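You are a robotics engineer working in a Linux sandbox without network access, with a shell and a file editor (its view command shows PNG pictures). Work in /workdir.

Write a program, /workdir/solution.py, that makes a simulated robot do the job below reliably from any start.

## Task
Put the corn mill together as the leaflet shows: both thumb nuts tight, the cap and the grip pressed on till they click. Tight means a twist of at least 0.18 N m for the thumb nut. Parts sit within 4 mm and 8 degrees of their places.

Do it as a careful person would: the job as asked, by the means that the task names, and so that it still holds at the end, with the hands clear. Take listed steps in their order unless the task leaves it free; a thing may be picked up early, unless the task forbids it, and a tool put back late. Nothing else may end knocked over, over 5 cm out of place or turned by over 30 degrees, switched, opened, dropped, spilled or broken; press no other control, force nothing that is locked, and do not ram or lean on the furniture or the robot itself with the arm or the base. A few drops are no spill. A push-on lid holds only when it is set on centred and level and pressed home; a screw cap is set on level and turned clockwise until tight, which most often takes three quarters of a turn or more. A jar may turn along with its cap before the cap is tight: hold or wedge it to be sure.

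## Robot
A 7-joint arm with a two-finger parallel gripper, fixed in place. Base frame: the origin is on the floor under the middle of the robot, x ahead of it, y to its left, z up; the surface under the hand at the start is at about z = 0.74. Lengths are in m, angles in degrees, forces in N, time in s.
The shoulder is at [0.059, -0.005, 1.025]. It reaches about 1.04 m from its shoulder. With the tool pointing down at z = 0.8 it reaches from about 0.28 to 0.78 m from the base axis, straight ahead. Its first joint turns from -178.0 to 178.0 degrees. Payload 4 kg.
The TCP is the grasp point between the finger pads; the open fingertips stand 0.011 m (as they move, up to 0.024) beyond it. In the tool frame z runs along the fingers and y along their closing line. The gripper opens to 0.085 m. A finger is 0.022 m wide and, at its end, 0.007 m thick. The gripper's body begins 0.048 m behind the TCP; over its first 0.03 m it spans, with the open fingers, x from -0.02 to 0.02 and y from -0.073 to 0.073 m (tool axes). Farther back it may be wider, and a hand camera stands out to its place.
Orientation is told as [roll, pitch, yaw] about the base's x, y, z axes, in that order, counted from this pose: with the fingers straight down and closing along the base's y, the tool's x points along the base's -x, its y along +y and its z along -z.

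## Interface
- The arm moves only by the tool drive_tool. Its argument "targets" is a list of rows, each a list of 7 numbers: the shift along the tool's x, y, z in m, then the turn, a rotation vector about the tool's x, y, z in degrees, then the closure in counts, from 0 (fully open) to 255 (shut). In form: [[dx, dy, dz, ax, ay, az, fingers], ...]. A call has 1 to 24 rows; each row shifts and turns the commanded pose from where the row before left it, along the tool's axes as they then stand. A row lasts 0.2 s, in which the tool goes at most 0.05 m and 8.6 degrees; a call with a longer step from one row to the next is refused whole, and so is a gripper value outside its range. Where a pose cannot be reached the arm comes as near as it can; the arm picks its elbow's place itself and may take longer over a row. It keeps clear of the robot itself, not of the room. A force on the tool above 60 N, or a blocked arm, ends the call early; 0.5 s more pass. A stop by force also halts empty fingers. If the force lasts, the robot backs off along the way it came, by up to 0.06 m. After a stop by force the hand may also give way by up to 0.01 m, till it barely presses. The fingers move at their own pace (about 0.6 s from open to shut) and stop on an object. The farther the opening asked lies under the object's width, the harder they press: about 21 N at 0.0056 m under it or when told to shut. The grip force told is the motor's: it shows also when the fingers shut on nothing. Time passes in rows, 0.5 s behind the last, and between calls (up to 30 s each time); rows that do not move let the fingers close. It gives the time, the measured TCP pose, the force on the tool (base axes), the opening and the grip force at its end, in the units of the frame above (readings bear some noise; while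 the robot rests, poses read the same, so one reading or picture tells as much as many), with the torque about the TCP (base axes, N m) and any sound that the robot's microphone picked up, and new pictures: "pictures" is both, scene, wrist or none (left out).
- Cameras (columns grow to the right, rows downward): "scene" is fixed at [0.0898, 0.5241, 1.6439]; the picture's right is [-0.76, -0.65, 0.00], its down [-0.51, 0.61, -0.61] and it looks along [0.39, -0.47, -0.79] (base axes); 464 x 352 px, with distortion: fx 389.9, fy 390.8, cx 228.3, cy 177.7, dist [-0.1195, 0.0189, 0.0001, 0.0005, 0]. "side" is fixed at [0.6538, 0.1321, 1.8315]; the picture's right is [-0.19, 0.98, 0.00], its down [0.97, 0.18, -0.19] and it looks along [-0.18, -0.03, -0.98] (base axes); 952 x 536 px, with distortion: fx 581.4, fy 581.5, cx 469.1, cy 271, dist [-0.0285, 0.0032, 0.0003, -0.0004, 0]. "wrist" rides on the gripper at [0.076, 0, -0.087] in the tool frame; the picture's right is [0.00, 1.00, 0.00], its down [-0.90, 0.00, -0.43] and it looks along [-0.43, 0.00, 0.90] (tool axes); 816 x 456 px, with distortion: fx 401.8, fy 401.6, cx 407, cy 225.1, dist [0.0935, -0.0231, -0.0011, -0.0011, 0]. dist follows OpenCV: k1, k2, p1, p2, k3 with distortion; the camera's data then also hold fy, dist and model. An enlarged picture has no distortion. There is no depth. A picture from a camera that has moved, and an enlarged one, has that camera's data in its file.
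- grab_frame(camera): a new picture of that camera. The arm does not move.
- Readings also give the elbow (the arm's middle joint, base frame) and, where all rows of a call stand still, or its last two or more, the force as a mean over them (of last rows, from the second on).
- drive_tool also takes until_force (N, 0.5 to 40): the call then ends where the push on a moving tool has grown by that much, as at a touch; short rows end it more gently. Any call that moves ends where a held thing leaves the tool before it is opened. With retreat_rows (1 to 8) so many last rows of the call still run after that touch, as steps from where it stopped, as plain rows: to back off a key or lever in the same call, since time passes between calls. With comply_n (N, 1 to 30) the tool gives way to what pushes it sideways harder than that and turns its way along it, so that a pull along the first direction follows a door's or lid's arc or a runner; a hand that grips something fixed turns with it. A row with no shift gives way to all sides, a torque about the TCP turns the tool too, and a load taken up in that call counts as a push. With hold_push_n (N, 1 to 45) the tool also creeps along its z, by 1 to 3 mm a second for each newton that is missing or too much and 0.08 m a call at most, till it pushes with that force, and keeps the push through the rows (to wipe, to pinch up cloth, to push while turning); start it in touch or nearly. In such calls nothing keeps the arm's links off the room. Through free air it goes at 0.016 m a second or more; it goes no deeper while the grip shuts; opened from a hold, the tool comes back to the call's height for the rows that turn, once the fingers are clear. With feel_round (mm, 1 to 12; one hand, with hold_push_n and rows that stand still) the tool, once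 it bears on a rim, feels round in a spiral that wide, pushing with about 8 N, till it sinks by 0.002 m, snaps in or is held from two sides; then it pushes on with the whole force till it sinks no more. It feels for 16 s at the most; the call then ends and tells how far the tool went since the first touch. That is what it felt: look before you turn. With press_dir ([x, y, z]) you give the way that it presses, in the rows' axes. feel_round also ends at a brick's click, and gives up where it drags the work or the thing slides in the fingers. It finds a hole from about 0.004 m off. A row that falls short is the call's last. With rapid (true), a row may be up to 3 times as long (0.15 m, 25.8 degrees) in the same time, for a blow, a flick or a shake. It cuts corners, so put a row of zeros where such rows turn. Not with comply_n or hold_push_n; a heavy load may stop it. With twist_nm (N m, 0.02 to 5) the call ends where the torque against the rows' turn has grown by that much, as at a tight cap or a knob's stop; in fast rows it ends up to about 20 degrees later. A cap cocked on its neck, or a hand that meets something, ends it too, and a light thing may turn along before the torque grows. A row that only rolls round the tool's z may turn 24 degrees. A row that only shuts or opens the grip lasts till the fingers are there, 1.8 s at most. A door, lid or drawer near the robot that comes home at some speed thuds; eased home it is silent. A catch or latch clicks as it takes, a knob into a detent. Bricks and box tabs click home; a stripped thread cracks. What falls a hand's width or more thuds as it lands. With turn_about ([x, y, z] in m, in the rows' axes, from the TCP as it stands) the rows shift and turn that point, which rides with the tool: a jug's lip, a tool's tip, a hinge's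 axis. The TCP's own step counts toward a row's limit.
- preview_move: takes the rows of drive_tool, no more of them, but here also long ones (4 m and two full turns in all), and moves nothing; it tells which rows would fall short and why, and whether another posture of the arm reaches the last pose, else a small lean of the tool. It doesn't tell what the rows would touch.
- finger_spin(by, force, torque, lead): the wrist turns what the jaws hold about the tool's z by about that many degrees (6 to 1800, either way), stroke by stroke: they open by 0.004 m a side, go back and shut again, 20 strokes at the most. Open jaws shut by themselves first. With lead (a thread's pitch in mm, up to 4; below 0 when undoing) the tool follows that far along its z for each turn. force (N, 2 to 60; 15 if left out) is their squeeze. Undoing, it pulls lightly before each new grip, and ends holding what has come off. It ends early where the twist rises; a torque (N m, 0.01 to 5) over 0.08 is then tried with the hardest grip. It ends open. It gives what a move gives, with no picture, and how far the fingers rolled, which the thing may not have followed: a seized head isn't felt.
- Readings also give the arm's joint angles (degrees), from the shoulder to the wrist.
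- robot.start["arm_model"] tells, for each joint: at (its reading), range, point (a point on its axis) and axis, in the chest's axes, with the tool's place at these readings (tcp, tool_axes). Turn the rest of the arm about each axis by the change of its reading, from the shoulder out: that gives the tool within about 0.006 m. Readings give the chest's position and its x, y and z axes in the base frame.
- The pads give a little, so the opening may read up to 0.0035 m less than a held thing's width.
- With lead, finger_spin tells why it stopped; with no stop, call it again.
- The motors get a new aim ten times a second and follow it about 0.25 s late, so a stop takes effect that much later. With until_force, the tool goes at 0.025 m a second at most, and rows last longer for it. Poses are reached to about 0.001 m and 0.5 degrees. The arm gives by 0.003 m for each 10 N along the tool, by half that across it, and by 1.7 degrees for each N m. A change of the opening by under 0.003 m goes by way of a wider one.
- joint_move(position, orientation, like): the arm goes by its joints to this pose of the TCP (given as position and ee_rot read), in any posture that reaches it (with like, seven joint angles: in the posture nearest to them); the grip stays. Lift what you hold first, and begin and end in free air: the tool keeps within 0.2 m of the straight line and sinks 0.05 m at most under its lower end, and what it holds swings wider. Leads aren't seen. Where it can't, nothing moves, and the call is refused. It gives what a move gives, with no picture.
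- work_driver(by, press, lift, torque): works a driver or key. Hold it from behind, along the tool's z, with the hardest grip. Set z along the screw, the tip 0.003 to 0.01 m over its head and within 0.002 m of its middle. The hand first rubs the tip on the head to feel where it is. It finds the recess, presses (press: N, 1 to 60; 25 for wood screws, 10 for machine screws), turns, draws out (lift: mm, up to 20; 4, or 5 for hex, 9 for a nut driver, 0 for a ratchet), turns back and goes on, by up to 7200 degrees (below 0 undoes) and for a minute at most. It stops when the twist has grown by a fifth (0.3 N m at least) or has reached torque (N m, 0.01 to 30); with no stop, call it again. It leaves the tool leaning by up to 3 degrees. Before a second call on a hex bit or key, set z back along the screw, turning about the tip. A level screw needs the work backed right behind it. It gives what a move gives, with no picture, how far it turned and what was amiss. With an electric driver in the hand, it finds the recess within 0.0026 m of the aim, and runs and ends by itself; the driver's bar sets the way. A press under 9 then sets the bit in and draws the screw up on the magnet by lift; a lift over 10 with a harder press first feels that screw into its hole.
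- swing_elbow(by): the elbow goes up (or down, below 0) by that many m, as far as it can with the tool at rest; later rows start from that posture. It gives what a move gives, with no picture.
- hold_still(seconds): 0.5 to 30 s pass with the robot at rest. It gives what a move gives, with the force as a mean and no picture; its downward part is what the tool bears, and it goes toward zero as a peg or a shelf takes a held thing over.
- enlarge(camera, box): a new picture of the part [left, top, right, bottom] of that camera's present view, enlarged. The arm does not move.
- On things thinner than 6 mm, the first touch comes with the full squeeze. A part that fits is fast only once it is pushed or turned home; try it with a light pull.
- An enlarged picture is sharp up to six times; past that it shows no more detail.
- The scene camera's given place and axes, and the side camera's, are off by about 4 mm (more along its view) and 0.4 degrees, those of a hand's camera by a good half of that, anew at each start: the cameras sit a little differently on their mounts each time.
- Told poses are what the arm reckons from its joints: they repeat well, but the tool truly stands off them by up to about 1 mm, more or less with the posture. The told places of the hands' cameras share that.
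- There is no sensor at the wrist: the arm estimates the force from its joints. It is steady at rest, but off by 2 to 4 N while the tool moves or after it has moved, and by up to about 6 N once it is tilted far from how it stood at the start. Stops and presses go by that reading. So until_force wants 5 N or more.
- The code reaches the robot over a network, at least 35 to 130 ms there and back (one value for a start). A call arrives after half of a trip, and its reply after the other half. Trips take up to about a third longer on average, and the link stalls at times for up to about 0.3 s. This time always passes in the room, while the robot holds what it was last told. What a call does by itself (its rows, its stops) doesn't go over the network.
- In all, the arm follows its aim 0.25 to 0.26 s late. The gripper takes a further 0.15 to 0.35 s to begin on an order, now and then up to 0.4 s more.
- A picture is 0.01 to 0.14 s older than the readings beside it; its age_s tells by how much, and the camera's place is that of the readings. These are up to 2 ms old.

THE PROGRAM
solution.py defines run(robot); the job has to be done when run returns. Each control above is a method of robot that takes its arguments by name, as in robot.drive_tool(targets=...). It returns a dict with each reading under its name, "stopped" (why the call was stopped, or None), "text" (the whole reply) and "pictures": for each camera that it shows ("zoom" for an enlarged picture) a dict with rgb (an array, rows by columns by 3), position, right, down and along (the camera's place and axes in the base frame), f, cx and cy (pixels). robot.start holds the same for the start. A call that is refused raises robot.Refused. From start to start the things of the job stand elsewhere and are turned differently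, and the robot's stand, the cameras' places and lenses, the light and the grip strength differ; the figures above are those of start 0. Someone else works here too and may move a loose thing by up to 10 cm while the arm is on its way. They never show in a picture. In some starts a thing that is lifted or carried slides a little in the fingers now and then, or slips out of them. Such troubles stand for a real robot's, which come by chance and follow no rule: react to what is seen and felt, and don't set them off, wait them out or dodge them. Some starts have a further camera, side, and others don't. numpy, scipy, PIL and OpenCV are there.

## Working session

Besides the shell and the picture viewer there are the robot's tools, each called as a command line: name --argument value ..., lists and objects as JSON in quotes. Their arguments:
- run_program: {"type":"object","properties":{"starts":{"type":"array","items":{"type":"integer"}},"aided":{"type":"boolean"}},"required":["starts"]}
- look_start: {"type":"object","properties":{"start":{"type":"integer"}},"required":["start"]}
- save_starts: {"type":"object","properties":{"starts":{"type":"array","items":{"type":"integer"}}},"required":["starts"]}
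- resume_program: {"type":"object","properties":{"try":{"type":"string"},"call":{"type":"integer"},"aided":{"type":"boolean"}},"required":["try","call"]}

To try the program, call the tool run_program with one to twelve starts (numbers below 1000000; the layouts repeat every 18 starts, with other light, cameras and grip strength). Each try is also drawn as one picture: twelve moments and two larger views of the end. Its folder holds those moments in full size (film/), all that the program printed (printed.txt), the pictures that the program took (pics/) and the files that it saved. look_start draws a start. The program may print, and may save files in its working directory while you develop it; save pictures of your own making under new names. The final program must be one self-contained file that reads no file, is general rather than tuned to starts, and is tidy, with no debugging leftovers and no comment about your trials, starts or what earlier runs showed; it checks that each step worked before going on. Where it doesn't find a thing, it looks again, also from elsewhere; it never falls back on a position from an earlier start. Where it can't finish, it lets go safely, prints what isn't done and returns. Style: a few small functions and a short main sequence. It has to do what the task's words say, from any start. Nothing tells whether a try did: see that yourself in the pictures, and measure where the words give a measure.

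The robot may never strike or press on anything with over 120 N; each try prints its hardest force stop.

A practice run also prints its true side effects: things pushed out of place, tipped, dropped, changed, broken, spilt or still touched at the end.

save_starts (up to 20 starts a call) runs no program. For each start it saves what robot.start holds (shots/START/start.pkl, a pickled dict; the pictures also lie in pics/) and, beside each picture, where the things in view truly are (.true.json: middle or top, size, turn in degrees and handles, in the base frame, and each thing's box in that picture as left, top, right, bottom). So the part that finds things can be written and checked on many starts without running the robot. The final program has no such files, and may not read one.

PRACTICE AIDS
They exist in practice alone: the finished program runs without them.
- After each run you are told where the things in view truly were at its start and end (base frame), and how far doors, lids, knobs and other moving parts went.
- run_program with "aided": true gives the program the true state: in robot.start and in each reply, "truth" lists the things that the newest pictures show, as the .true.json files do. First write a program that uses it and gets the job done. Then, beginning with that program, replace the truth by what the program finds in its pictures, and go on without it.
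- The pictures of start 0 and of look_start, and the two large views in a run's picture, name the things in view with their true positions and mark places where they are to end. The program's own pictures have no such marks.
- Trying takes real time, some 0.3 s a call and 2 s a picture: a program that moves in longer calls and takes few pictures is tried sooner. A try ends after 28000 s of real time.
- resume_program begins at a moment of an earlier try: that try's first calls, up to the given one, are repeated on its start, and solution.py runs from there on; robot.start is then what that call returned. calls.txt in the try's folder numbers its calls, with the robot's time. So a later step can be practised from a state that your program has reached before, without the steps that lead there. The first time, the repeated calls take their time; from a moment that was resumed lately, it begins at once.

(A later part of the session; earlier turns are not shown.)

```bash
cd /workdir && cat src/00_head.py src/10_geom.py src/20_parts.py
```

```text
"""Puts the corn mill together."""
import functools
import itertools

import cv2
import numpy as np
from scipy.spatial import ConvexHull
from scipy.spatial.transform import Rotation


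# ---------------------------------------------------------------- poses

X, Y, Z = np.eye(3)
MM = 1e-3


def unit(v):
    return v / (np.linalg.norm(v, axis=-1, keepdims=True) + 1e-12)


def turn(axis, degrees):
    return cv2.Rodrigues(unit(np.asarray(axis, float)) * np.radians(degrees))[0]


def rotvec(R):
    return Rotation.from_matrix(R).as_rotvec()


def angle_of(R):
    return np.degrees(np.arccos(np.clip((np.trace(R[:3, :3]) - 1) / 2, -1, 1)))


def between(a, b):
    return np.degrees(np.arccos(np.clip(unit(a) @ unit(b), -1, 1)))


def swing(a, b):
    """The shortest rotation that takes direction a to direction b."""
    axis = np.cross(a, b)
    if np.linalg.norm(axis) < 1e-9:
        axis = np.cross(a, X if abs(a[0]) < 0.9 else Y)
    return turn(axis, between(a, b))


def pose(p=(0, 0, 0), R=np.eye(3)):
    T = np.eye(4)
    T[:3, :3], T[:3, 3] = R, p
    return T


def inverse(T):
    return pose(-T[:3, :3].T @ T[:3, 3], T[:3, :3].T)


def apply(T, points):
    return points @ T[:3, :3].T + T[:3, 3]


def shifted(T, by):
    return pose(T[:3, 3] + by, T[:3, :3])


def heading(v):
    return np.degrees(np.arctan2(v[1], v[0]))


def tilt_of(T):
    return between(T[:3, 2], Z)


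def wrap(degrees, period=360):
    return (degrees + period / 2) % period - period / 2


# ---------------------------------------------------------------- solids (given in mm)

class Box:
    def __init__(self, x0, x1, y0, y1, z0, z1):
        self.low, self.high = np.array([x0, y0, z0]) * MM, np.array([x1, y1, z1]) * MM

    def distance(self, points):
        d = np.abs(points - (self.low + self.high) / 2) - (self.high - self.low) / 2
        return np.linalg.norm(np.maximum(d, 0), axis=-1) + np.minimum(d.max(-1), 0)

    def edges(self, gap):
        """Rows of: point, tangent, the normals of the two faces, crease flag, length."""
        rows, axes = [], np.eye(3)
        for i, a, b in itertools.product(range(3), (-1, 1), (-1, 1)):
            j, k, size = (i + 1) % 3, (i + 2) % 3, self.high - self.low
            count = int(size[i] / gap + 0.73) or 1
            middle = (self.low + self.high + a * size * axes[j] + b * size * axes[k]) / 2
            for s in (np.arange(count) + 0.5) / count - 0.5:
                rows.append([*(middle + s * size * axes[i]), *axes[i], *(a * axes[j]), *(b * axes[k]), 1,
                             size[i] / count])
        return np.array(rows)


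class Lathe:
    """A turned solid; its (radius, height) outline runs counter-clockwise."""

    def __init__(self, outline, x=0, y=0, R=np.eye(3), z=0):
        self.outline, self.T = np.array(outline, float) * MM, pose(np.array([x, y, z]) * MM, R)
        r, (z0, z1) = self.outline[:, 0].max(), (self.outline[:, 1].min(), self.outline[:, 1].max())
        corners = apply(self.T, np.array(list(itertools.product((-r, r), (-r, r), (z0, z1)))))
        self.low, self.high = corners.min(0), corners.max(0)

    def distance(self, points):
        local = apply(inverse(self.T), points)
        r, z = np.hypot(local[..., 0], local[..., 1]), local[..., 2]
        square, inside = np.full(r.shape, np.inf), np.zeros(r.shape, bool)
        for (r0, z0), (r1, z1) in zip(self.outline, np.roll(self.outline, -1, 0)):
            if r0 or r1:
                t = np.clip(((r - r0) * (r1 - r0) + (z - z0) * (z1 - z0)) / ((r1 - r0) ** 2 + (z1 - z0) ** 2), 0, 1)
                square = np.minimum(square, (r - r0 - t * (r1 - r0)) ** 2 + (z - z0 - t * (z1 - z0)) ** 2)
                if z0 != z1:
                    inside ^= ((z0 > z) != (z1 > z)) & (r < r0 + (z - z0) * (r1 - r0) / (z1 - z0))
        return np.sqrt(square) * np.where(inside, -1, 1)

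    def edges(self, gap):
        along = np.roll(self.outline, -1, 0) - self.outline
        normals, rows = unit(along[:, ::-1] * [1, -1]), []

        def spun(v, a):
            return np.stack([v[0] * np.cos(a), v[0] * np.sin(a), v[1] + 0 * a], 1)

        for i, (corner, step) in enumerate(zip(self.outline, along)):
            if corner[0]:
                count = max(12, int(2 * np.pi * corner[0] / gap))
                a = np.arange(count) * 2 * np.pi / count
                rows.append(np.c_[spun(corner, a), spun((1, 0), a + np.pi / 2), spun(normals[i - 1], a),
                                  spun(normals[i], a), np.full(count, normals[i - 1] @ normals[i] < 0.76),
                                  np.full(count, 2 * np.pi * corner[0] / count)])
            if abs(normals[i, 0]) > 0.05 and corner[0] + abs(step[0]):
                count, a = int(np.linalg.norm(step) / gap + 0.73) or 1, np.radians(np.arange(0, 360, 9))
                for s in (np.arange(count) + 0.5) / count:
                    rows.append(np.c_[spun(corner + s * step, a), spun(unit(step), a),
                                      spun(normals[i], a - np.radians(4.5)), spun(normals[i], a + np.radians(4.5)),
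                                      0 * a, 0 * a + np.linalg.norm(step) / count])
        rows = np.vstack(rows)
        rows[:, :12] = (rows[:, :12].reshape(-1, 4, 3) @ self.T[:3, :3].T).reshape(-1, 12)
        rows[:, :3] += self.T[:3, 3]
        return rows


class Link:
    """A bar with round ends that runs from a to b in the y-z plane."""

    def __init__(self, a, b, radius, half_width):
        self.a, self.b, self.radius, self.half = np.array(a) * MM, np.array(b) * MM, radius * MM, half_width * MM
        self.low = np.r_[-self.half, np.minimum(self.a, self.b) - self.radius]
        self.high = np.r_[self.half, np.maximum(self.a, self.b) + self.radius]

    def distance(self, points):
        off, run = points[..., 1:] - self.a, self.b - self.a
        flat = np.linalg.norm(off - np.clip(off @ run / (run @ run), 0, 1)[..., None] * run, axis=-1) - self.radius
        side = np.abs(points[..., 0]) - self.half
        return np.hypot(np.maximum(flat, 0), np.maximum(side, 0)) + np.minimum(np.maximum(flat, side), 0)


def rod(radius, z0, z1, **place):
    return Lathe([(0, z0), (radius, z0), (radius, z1), (0, z1)], **place)


def tube(inner, outer, z0, z1):
    return Lathe([(inner, z0), (outer, z0), (outer, z1), (inner, z1)])


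def hole(radius, x, z, side):
    """The edge rows of a round hole in a face that looks up (side 1) or down (side -1)."""
    a = np.radians(np.arange(0, 360, 20))
    c, s, o = np.cos(a), np.sin(a), np.zeros(len(a))
    return np.c_[(x + radius * c) * MM, radius * s * MM, o + z * MM, -s, c, o, o, o, o + side, o, o, o + side,
                 o + 1, o + 2 * np.pi * radius * MM / len(a)]


def seam(start, end, normal):
    """The edge rows of a straight mark on a face."""
    start, end = np.array(start) * MM, np.array(end) * MM
    count = int(np.linalg.norm(end - start) / (1.5 * MM) + 0.73)
    return np.array([[*(start + s * (end - start)), *unit(end - start), *normal, *normal, 1,
                      np.linalg.norm(end - start) / count] for s in (np.arange(count) + 0.5) / count])


class Shape:
    """A union of solids, with samples of the edges that can show in a picture."""

    def __init__(self, solids, marks=(), gap=1.5):
        self.solids, self.marks, self.gap = solids, list(marks), gap * MM
        self.low = np.min([s.low for s in solids], 0)
        self.high = np.max([s.high for s in solids], 0)
        self.middle, self.radius = (self.low + self.high) / 2, np.linalg.norm(self.high - self.low) / 2

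    def distance(self, points):
        return np.min([s.distance(points) for s in self.solids], 0)

    def edges(self):
        rows = np.vstack([s.edges(self.gap) for s in self.solids])
        free = [self.distance(rows[:, :3] + 0.4 * MM * rows[:, k:k + 3]) > 0.2 * MM for k in (6, 9)]
        return np.vstack([rows[free[0] & free[1]], *self.marks])

    def cloud(self):
        """Points spread over the surface."""
        parts = []
        for solid in self.solids:
            step = np.clip(np.linalg.norm(solid.high - solid.low) / 25, 2.5 * MM, 7 * MM)
            ranges = [np.linspace(a, b, int((b - a) / step) + 2) for a, b in zip(solid.low, solid.high)]
            points = np.stack(np.meshgrid(*ranges), -1).reshape(-1, 3)
            points = points[np.abs(solid.distance(points)) < 0.6 * step]
            slope = np.stack([solid.distance(points + e) - solid.distance(points - e) for e in np.eye(3) * 1e-5], 1)
            parts.append(points - solid.distance(points)[:, None] * unit(slope))
        points = np.vstack(parts)
        return points[self.distance(points) > -0.5 * MM]

    def gap_to(self, points, limit):
        """The least distance to any of the points (in this shape's frame), up to the limit."""
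        points = points[((points > self.low - limit) & (points < self.high + limit)).all(1)]
        for solid in self.solids:
            near = points[((points > solid.low - max(limit, 0)) & (points < solid.high + max(limit, 0))).all(1)]
            if len(near):
                limit = min(limit, solid.distance(near).min())
        return limit

    def hull(self):
        return self.cloud[ConvexHull(self.cloud).vertices]

    def hides(self, points, eye):
        """Which of the points (in this shape's frame) lie behind the shape as seen from the eye."""
        ray = unit(eye - points)
        t0, t1 = (self.low - points) / (ray + 1e-12), (self.high - points) / (ray + 1e-12)
        at = np.maximum(np.minimum(t0, t1).max(1), 0.8 * MM)
        end = np.minimum(np.maximum(t0, t1).min(1), np.linalg.norm(eye - points, axis=1) - 30 * MM)
        hidden, live = np.zeros(len(points), bool), np.flatnonzero(at < end)
        while len(live):
            steps = np.minimum(at[live, None] + np.arange(8) * 1.5 * MM, end[live, None])
            d = self.distance(points[live, None] + steps[..., None] * ray[live, None])
            hidden[live] = d.min(1) < -0.15 * MM
            at[live] += 12 * MM + np.maximum(d[:, -1] - 1.5 * MM, 0)
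            live = live[~hidden[live] & (at[live] < end[live])]
        return hidden

    def outline(self, eye):
        """The edge rows that show from an eye given in this shape's frame."""
        rows = self.edges
        ray = unit(eye - rows[:, :3])
        a, b = (ray * rows[:, 6:9]).sum(1), (ray * rows[:, 9:12]).sum(1)
        rows = rows[((a > 0) != (b > 0)) | ((rows[:, 12] > 0) & (np.maximum(a, b) > 0))]
        return rows[~self.hides(rows[:, :3], eye)]
# ---------------------------------------------------------------- the mill's parts and the hand

TABLE = 0.74
POST, CRANK_ARM = 68, 95

BODY = Shape([Box(-84.3, 84.3, -74.3, 74.3, 0, 12), Box(-81.7, 81.7, -65.7, 65.7, 74.3, 82),
              Box(-70, -30, -60, 60, 12, 74.3), Box(30, 70, -60, 60, 12, 74.3), Box(-30, 30, -60, 60, 56, 74.3),
              Box(-30, 30, 48, 60, 12, 56), tube(29, 35.9, 82, 92),
              *(rod(7, 82, 152.4, x=x) for x in (-POST, POST)), *(rod(3, 152.4, 171, x=x) for x in (-POST, POST))],
             gap=2.5)
DRAWER = Shape([Box(-27.8, -24.2, -33, 61, 0, 40), Box(24.2, 27.8, -33, 61, 0, 40), Box(-24.2, 24.2, 57.4, 61, 0, 40),
                Box(-24.2, 24.2, -33, -29.4, 0, 40), Box(-24.2, 24.2, -29.4, 57.4, 0, 4),
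                Box(-27.8, 27.8, -41, -33, 0, 40),
                Lathe([(0, 0), (4, 0), (4, 9), (8.5, 10.3), (8.5, 19.3), (0, 19.3)], y=-41, z=20.5, R=turn(X, 90))], gap=2)
RING = Shape([tube(19.6, 28, 0, 25.5)])
SPINDLE = Shape([Lathe([(0, 0), (17.5, 0), (17.5, 2.7), (6, 28.2), (6, 99), (0, 99)]), Box(-3.8, 3.8, -3.8, 3.8, 99, 115),
                 rod(2.5, 115, 125.6)], gap=1.2)
HOPPER = Shape([Lathe([(29.3, 0), (32.3, 0), (32.3, 16.4), (50.4, 38.5), (50.4, 52), (47.1, 52), (47.1, 40),
                       (29.3, 17.5)])], gap=2)
BAR = Shape([Box(-82, 82, -12, 12, 0, 10)], [hole(r, x, z, side) for r, x in ((6.5, 0), (3.6, POST), (3.6, -POST))
                                             for z, side in ((10, 1), (0, -1))])
NUT = Shape([Lathe([(3.3, 0), (8, 0), (8, 4.8), (13.6, 4.8), (13.6, 14.4), (13.1, 15.5), (3.3, 15.5)])], gap=1)
CRANK = Shape([Box(-12, 12, -12, -4.2, 0, 14), Box(-12, 12, 4.2, 12, 0, 14), Box(-12, -4.2, -4.2, 4.2, 0, 14),
               Box(4.2, 12, -4.2, 4.2, 0, 14), Box(12, 90, -6.6, 6.6, 0, 10), rod(11.6, 0, 10, x=CRANK_ARM),
               rod(3.5, 10, 30, x=CRANK_ARM)])
CAP = Shape([Lathe([(2.8, 0), (10.8, 0), (10.8, 13), (9.3, 16), (4.5, 18.6), (0, 19), (0, 12), (2.8, 12)])], gap=1)
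GRIP = Shape([Lathe([(4, 0), (11.9, 0), (11.9, 23.5), (15, 27.5), (15, 35.7), (12.6, 39.2), (6, 41.7), (0, 42), (0, 22),
                     (4, 22)])], gap=1)
BOARD = Shape([Box(-125, 125, -125, 125, 0, 12)], gap=4)
PILLAR = Shape([rod(1, 0, 150)])
LEAFLET = Shape([Box(-210, 210, 0, 4, 3, 303)], gap=5)

CAMERA = pose(np.array([75.6, 0, -87.6]) * MM, turn(Y, -25.49) @ turn(Z, 90))
OPEN = 85.2


def fingertip(width):
    """How far (mm) the fingertips stand beyond the TCP at this opening (mm)."""
    return np.sqrt(57 ** 2 - ((width - 11) / 2) ** 2) - 32.9


def pads(width):
    tip, inner = fingertip(width), width / 2
    sides = [sorted([s * inner, s * (inner + 6.75)]) for s in (-1, 1)]
    return Shape([Box(-11, 11, *y, tip - 37.5, tip - 2.5) for y in sides],
                 [seam([11, y, tip - 37.5], [11, y, tip - 2.5], X) for y in (inner + 1.6, -inner - 1.6)], gap=1)


@functools.cache
def hand(width):
    tip, inner = fingertip(width), width / 2
    joint, heel = np.array([inner + 7.2, tip - 44.2]), np.array([inner + 25.1, tip - 50.7])
    knuckle = np.radians(-6.8 + 45.8 * (1 - width / OPEN))
    elbow = np.array([30.6 + 31.7 * np.cos(knuckle), -83.8 + 31.7 * np.sin(knuckle)])
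    links = [((12.7, -77.3), joint, 6, 19.5), (joint, heel, 6.5, 9), (heel, elbow, 6.5, 13.5),
             (elbow, (30.6, -83.8), 6.5, 13.5)]
    solids = [Box(-20, 20, -38, 38, -100, -62), rod(43, -145, -82), rod(48, -340, -145),
              Box(40, 104, -25, 25, -135, -76), Box(0, 92, -55, 55, -215, -150)]
    for s in (-1, 1):
        solids += [Box(-11, 11, *sorted([s * inner, s * (inner + 7)]), tip - 37.5, tip),
                   Box(-7.5, 7.5, *sorted([s * (inner + 7), s * (inner + 13.5)]), tip - 44, tip - 7)]
        solids += [Link(np.multiply(a, (s, 1)), np.multiply(b, (s, 1)), r, half) for a, b, r, half in links]
    return Shape(solids)


class Grasp:
    """Where the tool stands in a part's frame when it holds it."""

    def __init__(self, T, width, lean, cost):
        self.T, self.width, self.lean, self.cost = T, width, lean, cost


def grasps(width, low, high, spot=(0, 0), flat=0, wanted=12, cost=0.0, both=False, tips=None):
    """Grasps that close along the part's y on a face from height low to high, flat mm to each side of spot."""
    face = np.array([(x, z) for x in np.linspace(-flat, flat, 5) for z in np.linspace(low, high, 25)])
    found = []
    for lean, side, tip in itertools.product((0, 12, -12, 24, -24, 35, -35, 45, -45, 60, -60, 75, -75, 90, -90),
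                                             (0, 4, -4, 7, -7), tips or np.arange(low - 2, high - 2, 2.0)):
        R = turn(Y, lean) @ DOWN
        end = np.array([0, 0, tip]) + side * R[:, 0]
        across, back = ((face - end[::2]) @ R[::2, k] for k in (0, 2))
        touching = face[(np.abs(across) < 10.5) & (back < -0.5) & (back > -35)]
        length = np.ptp(touching[:, 1]) if len(touching) else 0
        if length >= 0.38 * wanted and (side * lean > 0 or not side or abs(lean) >= 45):
            T = pose((end + [*spot, 0] - fingertip(width) * R[:, 2]) * MM, R)
            price = cost + 3 * max(0, 1 - length / wanted) + (lean / 30) ** 2 + abs(side) / 12 + 0.01 * (high - tip)
            found += [Grasp(T @ pose(R=turn(Z, a)), width, lean, price) for a in ((0, 180) if both else (0,))]
    return found


def sideways(found):
    """The same grasps for a part that is held along its x."""
    return [Grasp(pose(R=turn(Z, 90)) @ g.T, g.width, g.lean, g.cost) for g in found]


class Thing:
    """A thing on the table: T is its pose if known, and score how well it matched in a close look."""

    def __init__(self, name, shape, tint, period=360, rests=(), grasps=(), home=(0, 0, 0), entry=(0,), lean=0):
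        """period is the turn about its z that changes nothing, and rests are the other ways it can lie. home is
        a part's place on the mill, entry the heights over it at which the part meets a close fit, and lean how
        far the hand may lean while putting it there."""
        self.name, self.shape, self.tint, self.period, self.rests = name, shape, tint, period, [np.eye(3), *rests]
        self.grasps = sorted(grasps, key=lambda g: g.cost)
        self.home, self.entry, self.lean = pose(np.array(home) * MM), np.array(entry) * MM, lean
        self.T, self.score, self.mounted, self.misses = None, None, False, []

    @property
    def middle(self):
        return apply(self.T, self.shape.middle)

    def alike(self, T):
        """The poses that look like T; for a round thing that leans, one of them has its y level."""
        if self.period < 90 and 2 < tilt_of(T) < 178:
            T = T @ pose(R=turn(Z, heading(T[2, :2])))
        return [T @ pose(R=turn(Z, a)) for a in range(0, 360, self.period)]

    def resting(self, R, spot, level):
        """Its pose when it lies turned by R on a level, with its middle over the spot."""
        return pose(np.r_[(spot - R @ self.shape.middle)[:2], level - (self.shape.hull @ R[2]).min()], R)


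def tipped(axis, *angles):
    return [turn(axis, a) for a in angles]


def mill_parts():
    """The loose parts, in the leaflet's order."""
    bar = [g for x in (0, 22, -22, 40, -40) for g in grasps(24, 0, 10, (x, 0), 9, 7, abs(x) / 40, True)]
    crank = grasps(24, 0, 14, (0, 0), 9, 10, both=True) + grasps(13.2, 0, 10, (32, 0), 9, 7, 1.0, True)
    return [Thing("drawer", DRAWER, "wood", 360, tipped(Y, 90, -90, 180),
                  sideways(grasps(56, 4, 40, (-30, 0), 8, 20, both=True)), (0, -26, 12), (0,), 35),
            Thing("ring", RING, "grey", 15, tipped(Y, 90), grasps(55, 1, 25), (0, 0, 82), (10,), 35),
            Thing("spindle", SPINDLE, "grey", 15, tipped(Y, 97),
                  grasps(12, 45, 98, wanted=20, tips=range(50, 90, 6)), (0, 0, 82), (25.5,), 24),
            Thing("hopper", HOPPER, "copper", 15, tipped(Y, 65, 180),
                  grasps(3.3, 40, 52, (0, 48.8), wanted=10, both=True), (0, 0, 92), (116, 16), 35),
            Thing("bar", BAR, "red", 180, tipped(X, 90), bar, (0, 0, 152.4), (55.5, 19), 35),
            *(Thing("nut", NUT, "brass", 15, tipped(Y, 90, 180), grasps(28, 5, 15, wanted=10), (x, 0, 162.4), (9,), 0)
              for x in (-POST, POST)),
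            Thing("crank", CRANK, "grey", 360, [*tipped(X, 90, -90), turn(Y, 171)], crank, (0, 0, 181), (27,), 35),
            Thing("cap", CAP, "brass", 15, tipped(Y, 90), grasps(22, 0, 13, wanted=9), (0, 0, 198.8), (9,), 0),
            Thing("grip", GRIP, "brown", 15, tipped(Y, 84),
                  grasps(30, 27, 36, wanted=8, tips=range(10, 30, 3)), (CRANK_ARM, 0, 191), (20,), 0)]
```

```bash
cd /workdir && cat src/30_fit.py src/35_search.py
```

```text
# ---------------------------------------------------------------- fitting shapes to pictures

class Mount:
    """The correction of the hand camera's told pose, and how well it is known."""

    def __init__(self):
        self.T, self.stiff = np.eye(4), np.diag(1 / spread(2.5, 0.3) ** 2)


class View:
    """An undistorted picture with its camera; covers are the posed shapes that may hide things in it."""

    def __init__(self, picture, mount, covers=()):
        right, down, along = (np.array(picture[k], float) for k in ("right", "down", "along"))
        R = Rotation.from_matrix(np.stack([right, down, along], 1)).as_matrix()
        self.told, self.mount, self.covers = pose(picture["position"], R), mount, list(covers)
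        self.rgb, self.f, self.centre = picture["rgb"], picture["f"], np.array([picture["cx"], picture["cy"]])
        self.size, self.slopes, self.sway = np.array(self.rgb.shape[1::-1]), {}, np.eye(4)

    @property
    def T(self):
        return self.told @ self.mount.T @ self.sway

    def project(self, points):
        local = apply(inverse(self.T), points)
        depth = np.maximum(local[..., 2], 1e-3)
        return local[..., :2] / depth[..., None] * self.f + self.centre, depth

    def on_level(self, pixels, z):
        ray = np.concatenate([(np.asarray(pixels) - self.centre) / self.f, np.ones(np.shape(pixels)[:-1] + (1,))], -1)
        ray, eye = ray @ self.T[:3, :3].T, self.T[:3, 3]
        return eye + ray * ((z - eye[2]) / np.minimum(ray[..., 2:], -0.05))

    def shows(self, points, others=(), margin=3):
        pixels, _ = self.project(points)
        seen = ((pixels > margin) & (pixels < self.size - 1 - margin)).all(1)
        for shape, T in [*self.covers, *others]:
            back, index = inverse(T), np.flatnonzero(seen)
            seen[index] = ~shape.hides(apply(back, points[index]), apply(back, self.T[:3, 3]))
        return seen

    def slope(self, pixels, blur):
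        """The colour's slopes along columns and rows at the pixels, per width of the blur."""
        if blur not in self.slopes:
            soft = cv2.GaussianBlur(np.log(self.rgb.astype(np.float32) + 25), (0, 0), blur)
            self.slopes[blur] = [cv2.Sobel(soft, -1, *d, scale=1000 * np.hypot(blur, 0.9)).astype(np.int16)
                                 for d in ((1, 0), (0, 1))]
        return [sample(g, pixels) / np.float32(8000) for g in self.slopes[blur]]


def sample(image, pixels):
    flat = pixels.reshape(-1, 2).astype(np.float32)
    padded = np.resize(flat, (len(flat) // 512 + 1, 512, 2))
    values = cv2.remap(image, padded, None, cv2.INTER_LINEAR, borderMode=cv2.BORDER_REPLICATE)
    return values.reshape(-1, *image.shape[2:])[:len(flat)].reshape(pixels.shape[:-1] + image.shape[2:])


def edge_strength(view, pixels, normal, blur, faint=0.03):
    gx, gy = view.slope(pixels, blur)
    nx, ny = normal[..., :1], normal[..., 1:]
    across, along = np.linalg.norm(gx * nx + gy * ny, axis=-1), np.linalg.norm(gy * nx - gx * ny, axis=-1)
    clean = np.maximum(across - 1.5 * along, 0)
    return across, clean ** 2 / (clean ** 2 + faint ** 2)


def projected_edges(view, rows, T):
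    pixels, depth = view.project(apply(T, rows[:, :3]))
    step = view.project(apply(T, rows[:, :3] + rows[:, 3:6] * MM))[0] - pixels
    weight = rows[:, 13] / MM * np.minimum(np.linalg.norm(step, axis=1) * depth / view.f / MM, 1)
    return pixels, unit(step[:, ::-1] * [1, -1]), depth, weight


class Matches:
    """The picture's edges that lie across from each visible edge sample of a posed shape."""

    def __init__(self, view, shape, T, reach, others=()):
        rows = shape.outline(apply(inverse(T), view.T[:3, 3]))
        whole = projected_edges(view, rows, T)[3].sum()
        self.view, self.rows = view, rows[view.shows(apply(T, rows[:, :3]), others)]
        self.pixels, self.normal, depth, self.weight = projected_edges(view, self.rows, T)
        self.share = self.weight.sum() / max(whole, 1e-9)
        self.scale = view.project(apply(T, shape.middle))[1] / view.f
        span = max(2.5 * reach / self.scale, 3)
        blur = 0.8 * 2 ** int(np.clip(np.log2(span / 7), 0, 2))
        steps = np.arange(-int(span / blur) - 1, int(span / blur) + 2) * blur
        normal = self.normal[:, None]
        raw, good = edge_strength(view, self.pixels[:, None] + steps[:, None] * normal, normal, blur)
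        a, b, c = raw[:, :-2], raw[:, 1:-1], raw[:, 2:]
        self.strength = good[:, 1:-1] * ((b > a) & (b >= c)) * (b / (raw.max(1, keepdims=True) + 1e-6)) ** 0.3
        self.offset = steps[1:-1] + blur * np.clip((c - a) / np.maximum(4 * b - 2 * a - 2 * c, 1e-6), -0.5, 0.5)

    def pull(self, T, width):
        """For each sample: how far (m) its edge lies off, and how sure that is."""
        moved = ((self.view.project(apply(T, self.rows[:, :3]))[0] - self.pixels) * self.normal).sum(1)
        off = (self.offset - moved[:, None]) * self.scale
        chance = self.strength * np.exp(-0.5 * (off / max(width, 0.8 * self.scale)) ** 2)
        total = chance.sum(1)
        return (chance * off).sum(1) / (total + 1e-9), total / (total + 0.15), chance.max(1, initial=0)

    def directions(self, T):
        """World points, and the unit moves of them that shift the samples across their edges."""
        points = apply(T, self.rows[:, :3])
        local = apply(inverse(self.view.T), points)
        across = np.c_[self.normal, -(self.normal * local[:, :2]).sum(1) / local[:, 2]]
        return points, (across * (self.view.f * self.scale / local[:, 2:])) @ self.view.T[:3, :3].T


def spread(shift, degrees):
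    return np.r_[np.broadcast_to(shift, 3) * MM, np.radians(np.broadcast_to(degrees, 3))]


def nudge(x):
    return pose(x[:3], cv2.Rodrigues(x[3:])[0])


def fit(shape, start, views, loose, reaches=(3, 1.5, 0.7, 0.4), others=(), axes=np.eye(3), learn=False):
    """Moves a shape from the start pose till its edges lie on those of the pictures.

    loose is the expected error of the start pose along and about the axes; with learn, the camera's
    mount is corrected too. Returns the pose and the share of edges that match."""
    frame, mount, mounted = pose(apply(start, shape.middle), axes), views[0].mount, views[0].mount.T
    sway = spread(0.25, 0.02) if len(views) > 1 else spread(1e-4, 1e-5)
    stiff = np.diag(1 / np.r_[loose, spread(1e-4, 1e-5), np.tile(sway, len(views))] ** 2)
    if learn:
        stiff[6:12, 6:12] = mount.stiff
    T, x = start, np.zeros(len(stiff))
    for reach in np.array(reaches) * MM:
        found = [Matches(view, shape, T, reach, others) for view in views]
        for width in reach * np.array([1.0, 1.0, 0.8, 0.7, 0.6]):
            H, g = stiff.copy(), -stiff @ x
            for i, m in enumerate(found):
                off, sure, _ = m.pull(T, width)
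                (points, across), eye = m.directions(T), m.view.T
                camera = -np.c_[across @ eye[:3, :3], np.cross(points - eye[:3, 3], across) @ eye[:3, :3]]
                J = np.c_[across @ axes, np.cross(points - apply(T, shape.middle), across) @ axes, camera, camera]
                w = m.weight * sure / (12 * max(width, 0.8 * m.scale) ** 2)
                index = np.r_[:12, 12 + 6 * i:18 + 6 * i]
                H[np.ix_(index, index)] += J.T @ (J * w[:, None])
                g[index] += J.T @ (w * off)
            x = x + 1.3 * np.linalg.solve(H, g)
            T = frame @ nudge(x[:6]) @ inverse(frame) @ start
            mount.T = mounted @ nudge(x[6:12] * learn)
            for i, view in enumerate(views):
                view.sway = nudge(x[12 + 6 * i:18 + 6 * i])
    if learn:
        mount.stiff = np.linalg.inv(np.linalg.inv(H)[6:12, 6:12] + np.diag(spread(0.1, 0.03) ** 2))
    matched = sum(m.weight @ m.pull(T, 0.5 * MM)[2] for m in found) / max(sum(m.weight.sum() for m in found), 1e-9)
    for view in views:
        view.sway = np.eye(4)
    return T, matched * min(1, max(m.share for m in found) / 0.2)


# ---------------------------------------------------------------- searching the table

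# For each tint, the ranges of its redness and its yellowness.
TINTS = {"wood": (-0.13, 0.07, 0.15, 0.55), "grey": (-0.07, 0.13, -0.3, 0.21), "brass": (-0.9, -0.09, 0.5, 2.5),
         "copper": (0.06, 0.6, 0.48, 1.5), "red": (0.3, 1.5, -0.3, 0.42), "brown": (0.07, 0.3, 0.18, 0.6)}


def tint_share(colours, tint):
    red, green, blue = np.moveaxis(np.log(colours.astype(np.float32) + 8), -1, 0)
    yellowness = green - blue
    redness, (r0, r1, y0, y1) = red - green - 0.6 * yellowness, TINTS[tint]
    inside = np.minimum(np.minimum(redness - r0, r1 - redness), np.minimum(yellowness - y0, y1 - yellowness) / 2)
    return np.clip(inside / 0.05 + 0.5, 0, 1)


def cover_mask(view, covers):
    mask = np.zeros(view.rgb.shape[:2], np.uint8)
    for shape, T in covers:
        for solid in shape.solids:
            pixels, depth = view.project(apply(T, solid_hull(solid)))
            if (depth > 0.02).sum() > 2:
                cv2.fillConvexPoly(mask, cv2.convexHull(pixels[depth > 0.02].astype(np.int32)), 1)
    return cv2.dilate(mask, np.ones((7, 7), np.uint8)) > 0


@functools.cache
def solid_hull(solid):
    return Shape([solid]).hull


@functools.cache
def stencil(thing, rest):
    """How a resting thing shows from above: edge points, their tangents, points on it and points around it."""
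    T, shape = thing.resting(thing.rests[rest], np.zeros(3), 0), thing.shape
    eyes = apply(inverse(T), np.array([(0, 0, 1), (0.3, 0, 1), (-0.3, 0, 1), (0, 0.3, 1), (0, -0.3, 1)]))
    rows = np.vstack([shape.outline(eye) for eye in eyes])
    rows = rows[apply(T, rows[:, :3])[:, 2] < 0.13]
    rows = rows[np.argsort(np.arctan2(*apply(T, rows[:, :3])[:, :2].T))]
    rows = rows[np.searchsorted(np.cumsum(rows[:, 13]), (np.arange(50) + 0.5) / 50 * rows[:, 13].sum())]
    tops = apply(T, shape.cloud[~shape.hides(shape.cloud, eyes[0])])
    tops, luck = tops[tops[:, 2] < 0.13], np.random.default_rng(0)
    around = luck.choice(tops, 600) + unit(luck.normal(size=(600, 3)) * [1, 1, 0]) * 9 * MM
    around = around[shape.distance(apply(inverse(T), around)) > 6 * MM]
    around = around[~shape.hides(apply(inverse(T), around), eyes[0])]
    return apply(T, rows[:, :3]), rows[:, 3:6] @ T[:3, :3].T, luck.choice(tops, 25), luck.choice(around, 25)


class Survey:
    """The edges and tints that pictures from above agree on, on a grid of level layers over the table."""
    CELL, LAYER, CORNER, SIZE, RIM = 4 * MM, 6 * MM, np.array([-0.2, -1.0]), (310, 470), 30000

    def __init__(self, views):
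        self.views, self.layers = views, {}
        self.spots = np.indices(self.SIZE).reshape(2, -1).T * self.CELL + self.CORNER
        self.maps = [self.features(view) for view in views]
        for view, features in zip(views, self.maps):
            features[cover_mask(view, view.covers)] = features[[0, -1]] = features[:, [0, -1]] = 0

    def features(self, view):
        """Per pixel, from 0 to 50: edges that run in eight directions, any edge, the tints, and a one."""
        pixels = np.indices(view.size, np.float32).T
        normals = [unit(view.T[:3, :2].T @ turn(Z, 22.5 * k) @ Y).astype(np.float32) for k in range(8)]
        edges = [edge_strength(view, pixels, normal, 0.8, 0.06)[1] for normal in normals]
        edges = [cv2.blur(cv2.dilate(e, np.ones((3, 3))), (3, 3)) for e in [*edges, np.max(edges, 0) ** 2]]
        tints = [tint_share(cv2.blur(view.rgb, (2, 2)), tint) for tint in TINTS]
        return np.dstack([np.uint8(50 * m) for m in edges + tints] + [np.ones(pixels.shape[:2], np.uint8)])

    def cover(self, covers):
        """From now on leaves out what these posed shapes hide."""
        if covers:
            self.layers = {}
            for view, features in zip(self.views, self.maps):
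                features[cover_mask(view, covers)] = 0

    def layer(self, index):
        if index not in self.layers:
            total = np.zeros((len(self.spots), 16), np.float32)
            for view, features in zip(self.views, self.maps):
                pixels, _ = view.project(np.c_[self.spots, np.full(len(self.spots), TABLE + index * self.LAYER)])
                column, row = np.clip(np.rint(pixels), 0, view.size - 1).astype(int).T
                total += features[row, column]
            mean = np.uint8(total[:, :15] / (10 * total[:, 15:] + 1) + 0.5)
            self.layers[index] = np.pad(mean.T, ((0, 0), (self.RIM, self.RIM))).copy()
        return self.layers[index]

    def napkin(self):
        """The shape and pose of a mound that takes in the checked napkin, or two Nones."""
        layer = self.layer(4)[:, self.RIM:-self.RIM].reshape(-1, *self.SIZE).astype(np.float32) / 5
        edges, red = (cv2.blur(layer[k], (9, 9)) for k in (8, 9 + list(TINTS).index("red")))
        checked = cv2.morphologyEx(np.uint8((edges > 0.4) & (red > 0.08)), cv2.MORPH_OPEN, np.ones((13, 13)))
        count, labels, stats, _ = cv2.connectedComponentsWithStats(checked)
        if count > 1:
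            spots = self.spots[labels.ravel() == 1 + stats[1:, cv2.CC_STAT_AREA].argmax()]
            middle, size, yaw = cv2.minAreaRect(np.float32(spots))
            x, y = np.array(size) / 2 / MM
            mound = Shape([Box(-x - 8, x + 8, -y - 8, y + 8, 0, 30), Box(-x + 10, x - 10, -y + 10, y - 10, 0, 80)])
            return mound, pose([*middle, TABLE], turn(Z, yaw))
        return None, None

    def total(self, points, channels):
        """For each spot, the sum of the channels at these offsets from it."""
        total = np.zeros(len(self.spots), np.uint8)
        starts = np.rint(points[:, :2] / self.CELL).astype(int) @ [self.SIZE[1], 1] + self.RIM
        for index, channel, start in zip(np.rint(points[:, 2] / self.LAYER).astype(int), channels, starts):
            total += self.layer(index)[channel, start:start + len(total)]
        return total.astype(np.int16)

    def proposals(self, thing, rest, level, count):
        """The likeliest poses of a thing that rests in this way on a level: (score, pose)."""
        edges, tangents, tops, around = stencil(thing, rest)
        period = thing.period if abs(thing.rests[rest][2, 2]) > 0.99 else 360
        yaws = np.linspace(0, period, int(np.radians(period) * thing.shape.radius / (7 * MM)) + 1, endpoint=False)
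        tint, best = [9 + list(TINTS).index(thing.tint)] * 25, np.zeros(len(self.spots), np.int32)
        for i, yaw in enumerate(yaws):
            T = pose((level - TABLE) * Z, turn(Z, yaw))
            runs = np.where(np.abs(tangents[:, 2]) > 0.9, 8, np.rint((heading(tangents.T) + yaw) / 22.5) % 8)
            score = 3 * self.total(apply(T, edges), runs.astype(int))
            if thing.tint != "wood":
                score += 3 * self.total(apply(T, tops), tint) - 3 * self.total(apply(T, around), tint)
            np.maximum(best, score.astype(np.int32) * 256 + i, out=best)
        grid = best.reshape(self.SIZE).astype(np.float32)
        peaks = np.flatnonzero((grid == cv2.dilate(grid, np.ones((7, 7)))) & (grid > 256 * 250))
        return [(best[k] // 256 / 750, thing.resting(turn(Z, yaws[best[k] % 256]) @ thing.rests[rest],
                                                     np.r_[self.spots[k], 0], level))
                for k in peaks[np.argsort(-best[peaks])[:count]]]
```

```bash
cd /workdir && cat src/40_arm.py src/50_bench.py
```

```text
# ---------------------------------------------------------------- the arm

DOWN = np.diag([-1.0, 1.0, -1.0])


class Trouble(Exception):
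    """A step did not work as planned."""


def blend(a, b, share):
    turned = cv2.Rodrigues(share * rotvec(a[:3, :3].T @ b[:3, :3]))[0]
    return pose(a[:3, 3] + share * (b[:3, 3] - a[:3, 3]), a[:3, :3] @ turned)


def line(a, b, step, degrees=8.0):
    count = int(max(np.linalg.norm(b[:3, 3] - a[:3, 3]) / step, angle_of(inverse(a) @ b) / degrees)) + 1
    return [blend(a, b, (i + 1) / count) for i in range(count)]


def backed(T, by):
    return shifted(T, -by * T[:3, 2])


class Arm:
    """Moves the tool; aim is the commanded pose, which the rows of a call build on."""

    def __init__(self, robot):
        self.robot, self.reading, self.opening, self.heard = robot, robot.start, OPEN, ""
        self.aim = self.pose
        model = robot.start["arm_model"]
        points = np.array([*model["point"], model["tcp"]]) + robot.start["chest position"]
        self.shoulder = np.r_[points[0, :2], points[1, 2]]
        self.upper, self.fore, self.wrist = (np.linalg.norm(points[i + 2] - points[i]) for i in (1, 3, 5))

    @property
    def pose(self):
        return pose(self.reading["position"], Rotation.from_euler("xyz", self.reading["ee_rot"], True).as_matrix() @ DOWN)

    @property
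    def width(self):
        return self.reading["width"] / MM

    def joints(self, T):
        """The six angles of the elbow-up posture for a tool pose, and how far (m) the wrist is stretched."""
        span = T[:3, 3] - self.wrist * T[:3, 2] - self.shoulder
        length = np.linalg.norm(span)
        elbow = np.arccos(np.clip((length ** 2 - self.upper ** 2 - self.fore ** 2) / (2 * self.upper * self.fore), -1, 1))
        lift = np.arccos(span[2] / length) - np.arctan2(self.fore * np.sin(elbow), self.upper + self.fore * np.cos(elbow))
        R = (turn(Z, heading(span)) @ turn(Y, np.degrees(lift + elbow))).T @ T[:3, :3]
        wrist = np.arctan2(R[1, 2], R[0, 2]), np.arccos(np.clip(R[2, 2], -1, 1)), np.arctan2(-R[2, 1], R[2, 0])
        return np.r_[heading(span), np.degrees([lift, elbow, *wrist])], length

    def tool_at(self, q):
        upper = turn(Z, q[0]) @ turn(Y, q[1])
        fore = upper @ turn(Y, q[2])
        R = fore @ turn(Z, q[3]) @ turn(Y, q[4]) @ turn(Z, q[5] + 180)
        return pose(self.shoulder + self.upper * upper[:, 2] + self.fore * fore[:, 2] + self.wrist * R[:, 2], R)

    def strain(self, T):
        """Zero for a pose in easy reach, one and more for a pose out of reach."""
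        q, length = self.joints(T)
        return max(0, (length - self.upper - self.fore + 0.04) / 0.034, (q[2] - 128) / 12, (abs(q[3]) - 60) / 40,
                   (q[4] - 102) / 11, (30 - q[4]) / 15, (abs(q[5]) - 135) / 25)

    def call(self, control, **arguments):
        """Calls one of the robot's controls and keeps its readings. Returns why it was stopped, or None."""
        try:
            self.reading = getattr(self.robot, control)(**arguments)
        except self.robot.Refused as refusal:
            raise Trouble(f"{control} was refused: {refusal}") from refusal
        self.heard += str(self.reading.get("heard") or "")
        return self.reading["stopped"]

    def drive(self, path, **options):
        """Follows poses one row apart. Returns whether a touch ended that early."""
        counts = int(np.clip(round(3 * (OPEN - self.opening)), 0, 255))
        for i in range(0, len(path), 24):
            poses = [self.aim, *path[i:i + 24]]
            steps = [inverse(a) @ b for a, b in zip(poses, poses[1:])]
            rows = [[*d[:3, 3].tolist(), *np.degrees(rotvec(d[:3, :3])).tolist(), counts] for d in steps]
            stopped = self.call("drive_tool", targets=rows, **options)
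            self.aim = poses[-1]
            if stopped:
                self.resume(poses)
                if "as much as was asked" not in stopped:
                    raise Trouble(f"the arm was stopped: {stopped}")
                return True
        return False

    def resume(self, poses):
        """Sets the aim after a call that ended somewhere along these poses."""
        here = self.pose
        nearest = min(poses, key=lambda T: np.linalg.norm(T[:3, 3] - here[:3, 3]) + angle_of(inverse(T) @ here) * MM)
        self.aim = pose(here[:3, 3], (nearest if angle_of(inverse(nearest) @ here) < 1.5 else here)[:3, :3])

    def follow(self, path, **options):
        """A move through free air."""
        self.drive(path, **options)
        off = inverse(self.aim) @ self.pose
        if np.linalg.norm(off[:3, 3]) > 1.5 * MM or angle_of(off) > 1:
            self.resume([self.aim])

    def move(self, T, step=0.04):
        self.follow(line(self.aim, T, step))

    def settle(self, T, point=np.zeros(3), within=0.3 * MM):
        """Brings a point of the tool to where the pose T has it, against the play of the joints."""
        for _ in range(5):
            error = apply(T, point) - apply(self.pose, point)
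            if np.linalg.norm(error) < within:
                break
            self.drive(line(self.aim, shifted(self.aim, error), 0.02))

    def feel(self, T, force=6, step=2 * MM):
        """Moves to T, unless a push of this force stops it twice in one place. Returns whether that happened."""
        for _ in range(6):
            before = self.pose[:3, 3]
            if not self.drive(line(self.aim, T, step, 2), until_force=force):
                return False
            if np.linalg.norm(self.pose[:3, 3] - before) < 1.2 * MM:
                break
        return True

    def fingers(self, opening):
        self.opening = opening
        self.drive([self.aim])

    def unroll(self):
        """Rolls the last joint back to the middle of its range."""
        angle = self.reading["joint angles"][6]
        self.follow([self.aim @ pose(R=turn(Z, a)) for a in np.linspace(0, angle, int(abs(angle) / 20) + 2)[1:]])

    def unwind(self, T):
        """Goes by the joints to this pose, in the elbow-up posture that the planning counts on."""
        q = self.joints(T)[0]
        angles = Rotation.from_matrix(T[:3, :3] @ DOWN).as_euler("xyz", True)
        self.call("joint_move", position=T[:3, 3].tolist(), orientation=angles.tolist(),
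                  like=[float(a) for a in (q[0], q[1], 0, q[2], -q[3], q[4], -q[5])])
        self.aim = T
        self.resume([T])

    def sweep(self, a, b, step, degrees):
        """Poses from a to b along which every joint turns the short and steady way."""
        qa, qb = self.joints(a)[0], self.joints(b)[0]
        fine = [self.tool_at(qa + s * (qb - qa)) for s in np.linspace(0, 1, 41)]
        cost = np.cumsum([0] + [max(np.linalg.norm(p[:3, 3] - q[:3, 3]) / step, angle_of(inverse(p) @ q) / degrees)
                                for p, q in zip(fine, fine[1:])])
        shares = np.interp(np.linspace(0, cost[-1], int(cost[-1]) + 2)[1:], cost + np.arange(41) * 1e-9, np.linspace(0, 1, 41))
        return [self.tool_at(qa + s * (qb - qa)) for s in shares[:-1]] + [b]


# ---------------------------------------------------------------- the bench: what stands where, and ways round it

HOVER = 0.02


class Bench:
    def __init__(self, robot):
        self.robot, self.arm, self.mount, self.lens = robot, Arm(robot), Mount(), robot.start["pictures"]["wrist"]
        self.mill, self.parts = Thing("mill", BODY, "grey", 180), mill_parts()
        self.leaflet, self.boards = Thing("leaflet", LEAFLET, "grey"), [Thing("board", BOARD, "wood", 90) for _ in "ab"]
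        self.leaflet.rests, self.napkin = tipped(X, -30), Thing("napkin", None, "red")
        self.scenery, self.footing = [self.leaflet, self.napkin, *self.boards], []
        self.held, self.hold, self.grasp = None, None, None

    def loose(self):
        return [part for part in self.parts if not part.mounted]

    def shift_mill(self, T):
        for part in self.parts:
            if part.mounted:
                part.T = T @ inverse(self.mill.T) @ part.T
        self.mill.T = T

    def standing(self, *without):
        return [t for t in [self.mill, *self.parts, *self.scenery]
                if t.T is not None and t is not self.held and t not in without]

    def others(self, *without):
        return [(t.shape, t.T) for t in self.standing(*without)]

    def gap(self, shape, T, limit, without=(), table=True):
        """How near (m) a posed shape comes to the table and the things on it, up to the limit."""
        back = inverse(T)
        gap = min(limit, apply(T, shape.hull)[:, 2].min() - TABLE) if table else limit
        things = self.standing(*without)
        reach = shape.distance(apply(back, np.array([t.middle for t in things]))) if things else []
        for thing, distance in zip(things, reach):
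            if distance < thing.shape.radius + gap:
                gap = thing.shape.gap_to(apply(inverse(thing.T) @ T, shape.cloud), gap) if thing in self.scenery \
                    else shape.gap_to(apply(back @ thing.T, thing.shape.cloud), gap)
        return gap

    def passes(self, path, margin, floor=TABLE):
        """Whether the hand and its load keep the margin from everything, and stay over the floor level."""
        widths = {round(self.arm.width)} | (set() if self.held else {round(self.arm.opening)})
        bodies = [(hand(w), np.eye(4)) for w in widths] + ([(self.held.shape, self.hold)] if self.held else [])
        return all(self.arm.strain(T) < 1.1 and apply(T @ offset, shape.hull)[:, 2].min() > floor
                   and self.gap(shape, T @ offset, margin) >= margin for T in path for shape, offset in bodies)

    def raised(self, T, level):
        """The pose lifted to a level, and drawn in as far as the reach asks."""
        T = shifted(T, Z * max(level - T[2, 3], 0))
        inward = unit((self.arm.shoulder - T[:3, 3]) * [1, 1, 0])
        while self.arm.joints(T)[1] > self.arm.upper + self.arm.fore - 0.012:
            T = shifted(T, 0.005 * inward)
        return T

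    def travel(self, T):
        """Goes to a pose in free air, over whatever stands between."""
        arm, start = self.arm, self.arm.aim
        far = np.linalg.norm(T[:3, 3] - start[:3, 3]) > 0.1 or angle_of(inverse(start) @ T) > 20
        if not far and self.passes(line(start, T, 0.01, 4)[:-1], 3 * MM):
            return arm.move(T)
        step, degrees = (0.04, 8) if self.held else (0.09, 18)
        for level in np.arange(min(start[2, 3], T[2, 3]), 1.25, 0.025):
            a, b = self.raised(start, level), self.raised(T, level)
            if self.passes(arm.sweep(a, b, 0.025, 10), 0.02, TABLE + (0.035 if self.held else 0.1)):
                path = line(start, a, 0.04) + [a] + arm.sweep(a, b, step, degrees) + [b] + line(b, T, 0.04)
                return arm.follow(path, **({} if self.held else {"rapid": True}))
        raise Trouble("no free way for the hand")

    def picture(self, points=None, margin=0.01):
        """A new picture from the hand, enlarged on the points."""
        box = [0, 0, *self.lens["rgb"].shape[1::-1]]
        if points is not None:
            local = apply(inverse(self.arm.pose @ CAMERA), points)
            pixels = local[:, :2] / local[:, 2:] * self.lens["f"] + [self.lens["cx"], self.lens["cy"]]
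            rim = margin * self.lens["f"] / local[:, 2].min()
            size = np.array(box[2:])
            low, high = np.clip(pixels.min(0) - rim, 0, size), np.clip(pixels.max(0) + rim, 0, size)
            half = size / 2 * np.clip(((high - low) / size).max(), 0.2, 1)
            middle = np.clip((low + high) / 2, half, size - half)
            box = [int(v) for v in (*(middle - half), *(middle + half))]
        view = View(self.robot.enlarge(camera="wrist", box=box)["pictures"]["zoom"], self.mount)
        view.tool = pose(self.arm.pose[:3, 3], view.told[:3, :3] @ CAMERA[:3, :3].T)
        view.told = view.tool @ CAMERA
        view.covers = [(hand(round(self.arm.width)), view.tool)]
        return view

    # ------------------------------------------------------------ choosing grasps

    def pose_cost(self, T):
        strain, tilt = self.arm.strain(T), between(T[:3, 2], -Z)
        return np.inf if strain >= 1 or tilt > 62 else 1.5 * strain ** 2 + (tilt / 50) ** 2

    def room_cost(self, thing, T, width, ways, spare):
        """The cost of the hand's nearness to things while it holds at T, and opens by spare mm a side."""
        wide, gap = min(round(width + 2 * spare), 85), 6 * MM
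        for shape, at in [(hand(wide), T), (hand(round(width)), T)] + [(hand(wide), shifted(T, w)) for w in ways]:
            gap = self.gap(shape, at, gap, [thing], table=False)
            low = apply(at, shape.hull)[:, 2].min() - TABLE
            if min(gap, low) < 1.2 * MM:
                return np.inf
        return 2 * (1 - gap / (6 * MM)) ** 2

    def best(self, thing, grasp, places, ways, spares, bound, near=None):
        """The cheapest of the places at which to hold a thing by this grasp: (cost, place, spare)."""
        choice, tools = (bound, None, None), [T @ grasp.T for T in places]
        costs = [self.pose_cost(T) + (0 if near is None else min(angle_of(inverse(near) @ T), 60) / 100) for T in tools]
        for i in np.argsort(costs):
            for spare, extra in spares:
                if costs[i] + extra < choice[0]:
                    path = ways(tools[i])
                    if all(self.arm.strain(shifted(tools[i], w)) < 1 for w in path):
                        cost = costs[i] + extra + self.room_cost(thing, tools[i], grasp.width, path, spare)
                        choice = min(choice, (cost, places[i], spare), key=lambda c: c[0])
        return choice

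    def best_place(self, thing, grasp, goals, entry, bound=np.inf):
        def ways(T):
            return [-s * T[:3, 2] for s in (0.015, 0.04)] + [(entry + HOVER * Z) * s for s in (0.15, 0.3, 0.6, 1)]
        return self.best(thing, grasp, goals, ways, [(2.5, 0)], bound)

    def plan(self, thing, goals, entry, lean, near=None):
        """The cheapest way to take a thing to one of the goals: (cost, grasp, the thing's pose, spare, goal)."""
        def ways(T):
            return [-s * T[:3, 2] for s in (0.012, 0.03, 0.06)] + [0.02 * Z]

        choice = (12, None)
        for grasp in thing.grasps:
            if grasp.cost < choice[0] and abs(grasp.lean) <= lean:
                taking, start, spare = self.best(thing, grasp, thing.alike(thing.T), ways, [(7, 0), (3.5, 0.6)],
                                                 choice[0] - grasp.cost, near)
                if start is not None and hand(min(round(grasp.width + 2 * spare), 85)).gap_to(
                        apply(inverse(grasp.T), thing.shape.cloud), MM) >= MM:
                    putting, goal, _ = self.best_place(thing, grasp, goals, entry, choice[0] - grasp.cost - taking)
                    if goal is not None:
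                        choice = (grasp.cost + taking + putting, grasp, start, spare, goal)
        return choice if choice[1] else None
```

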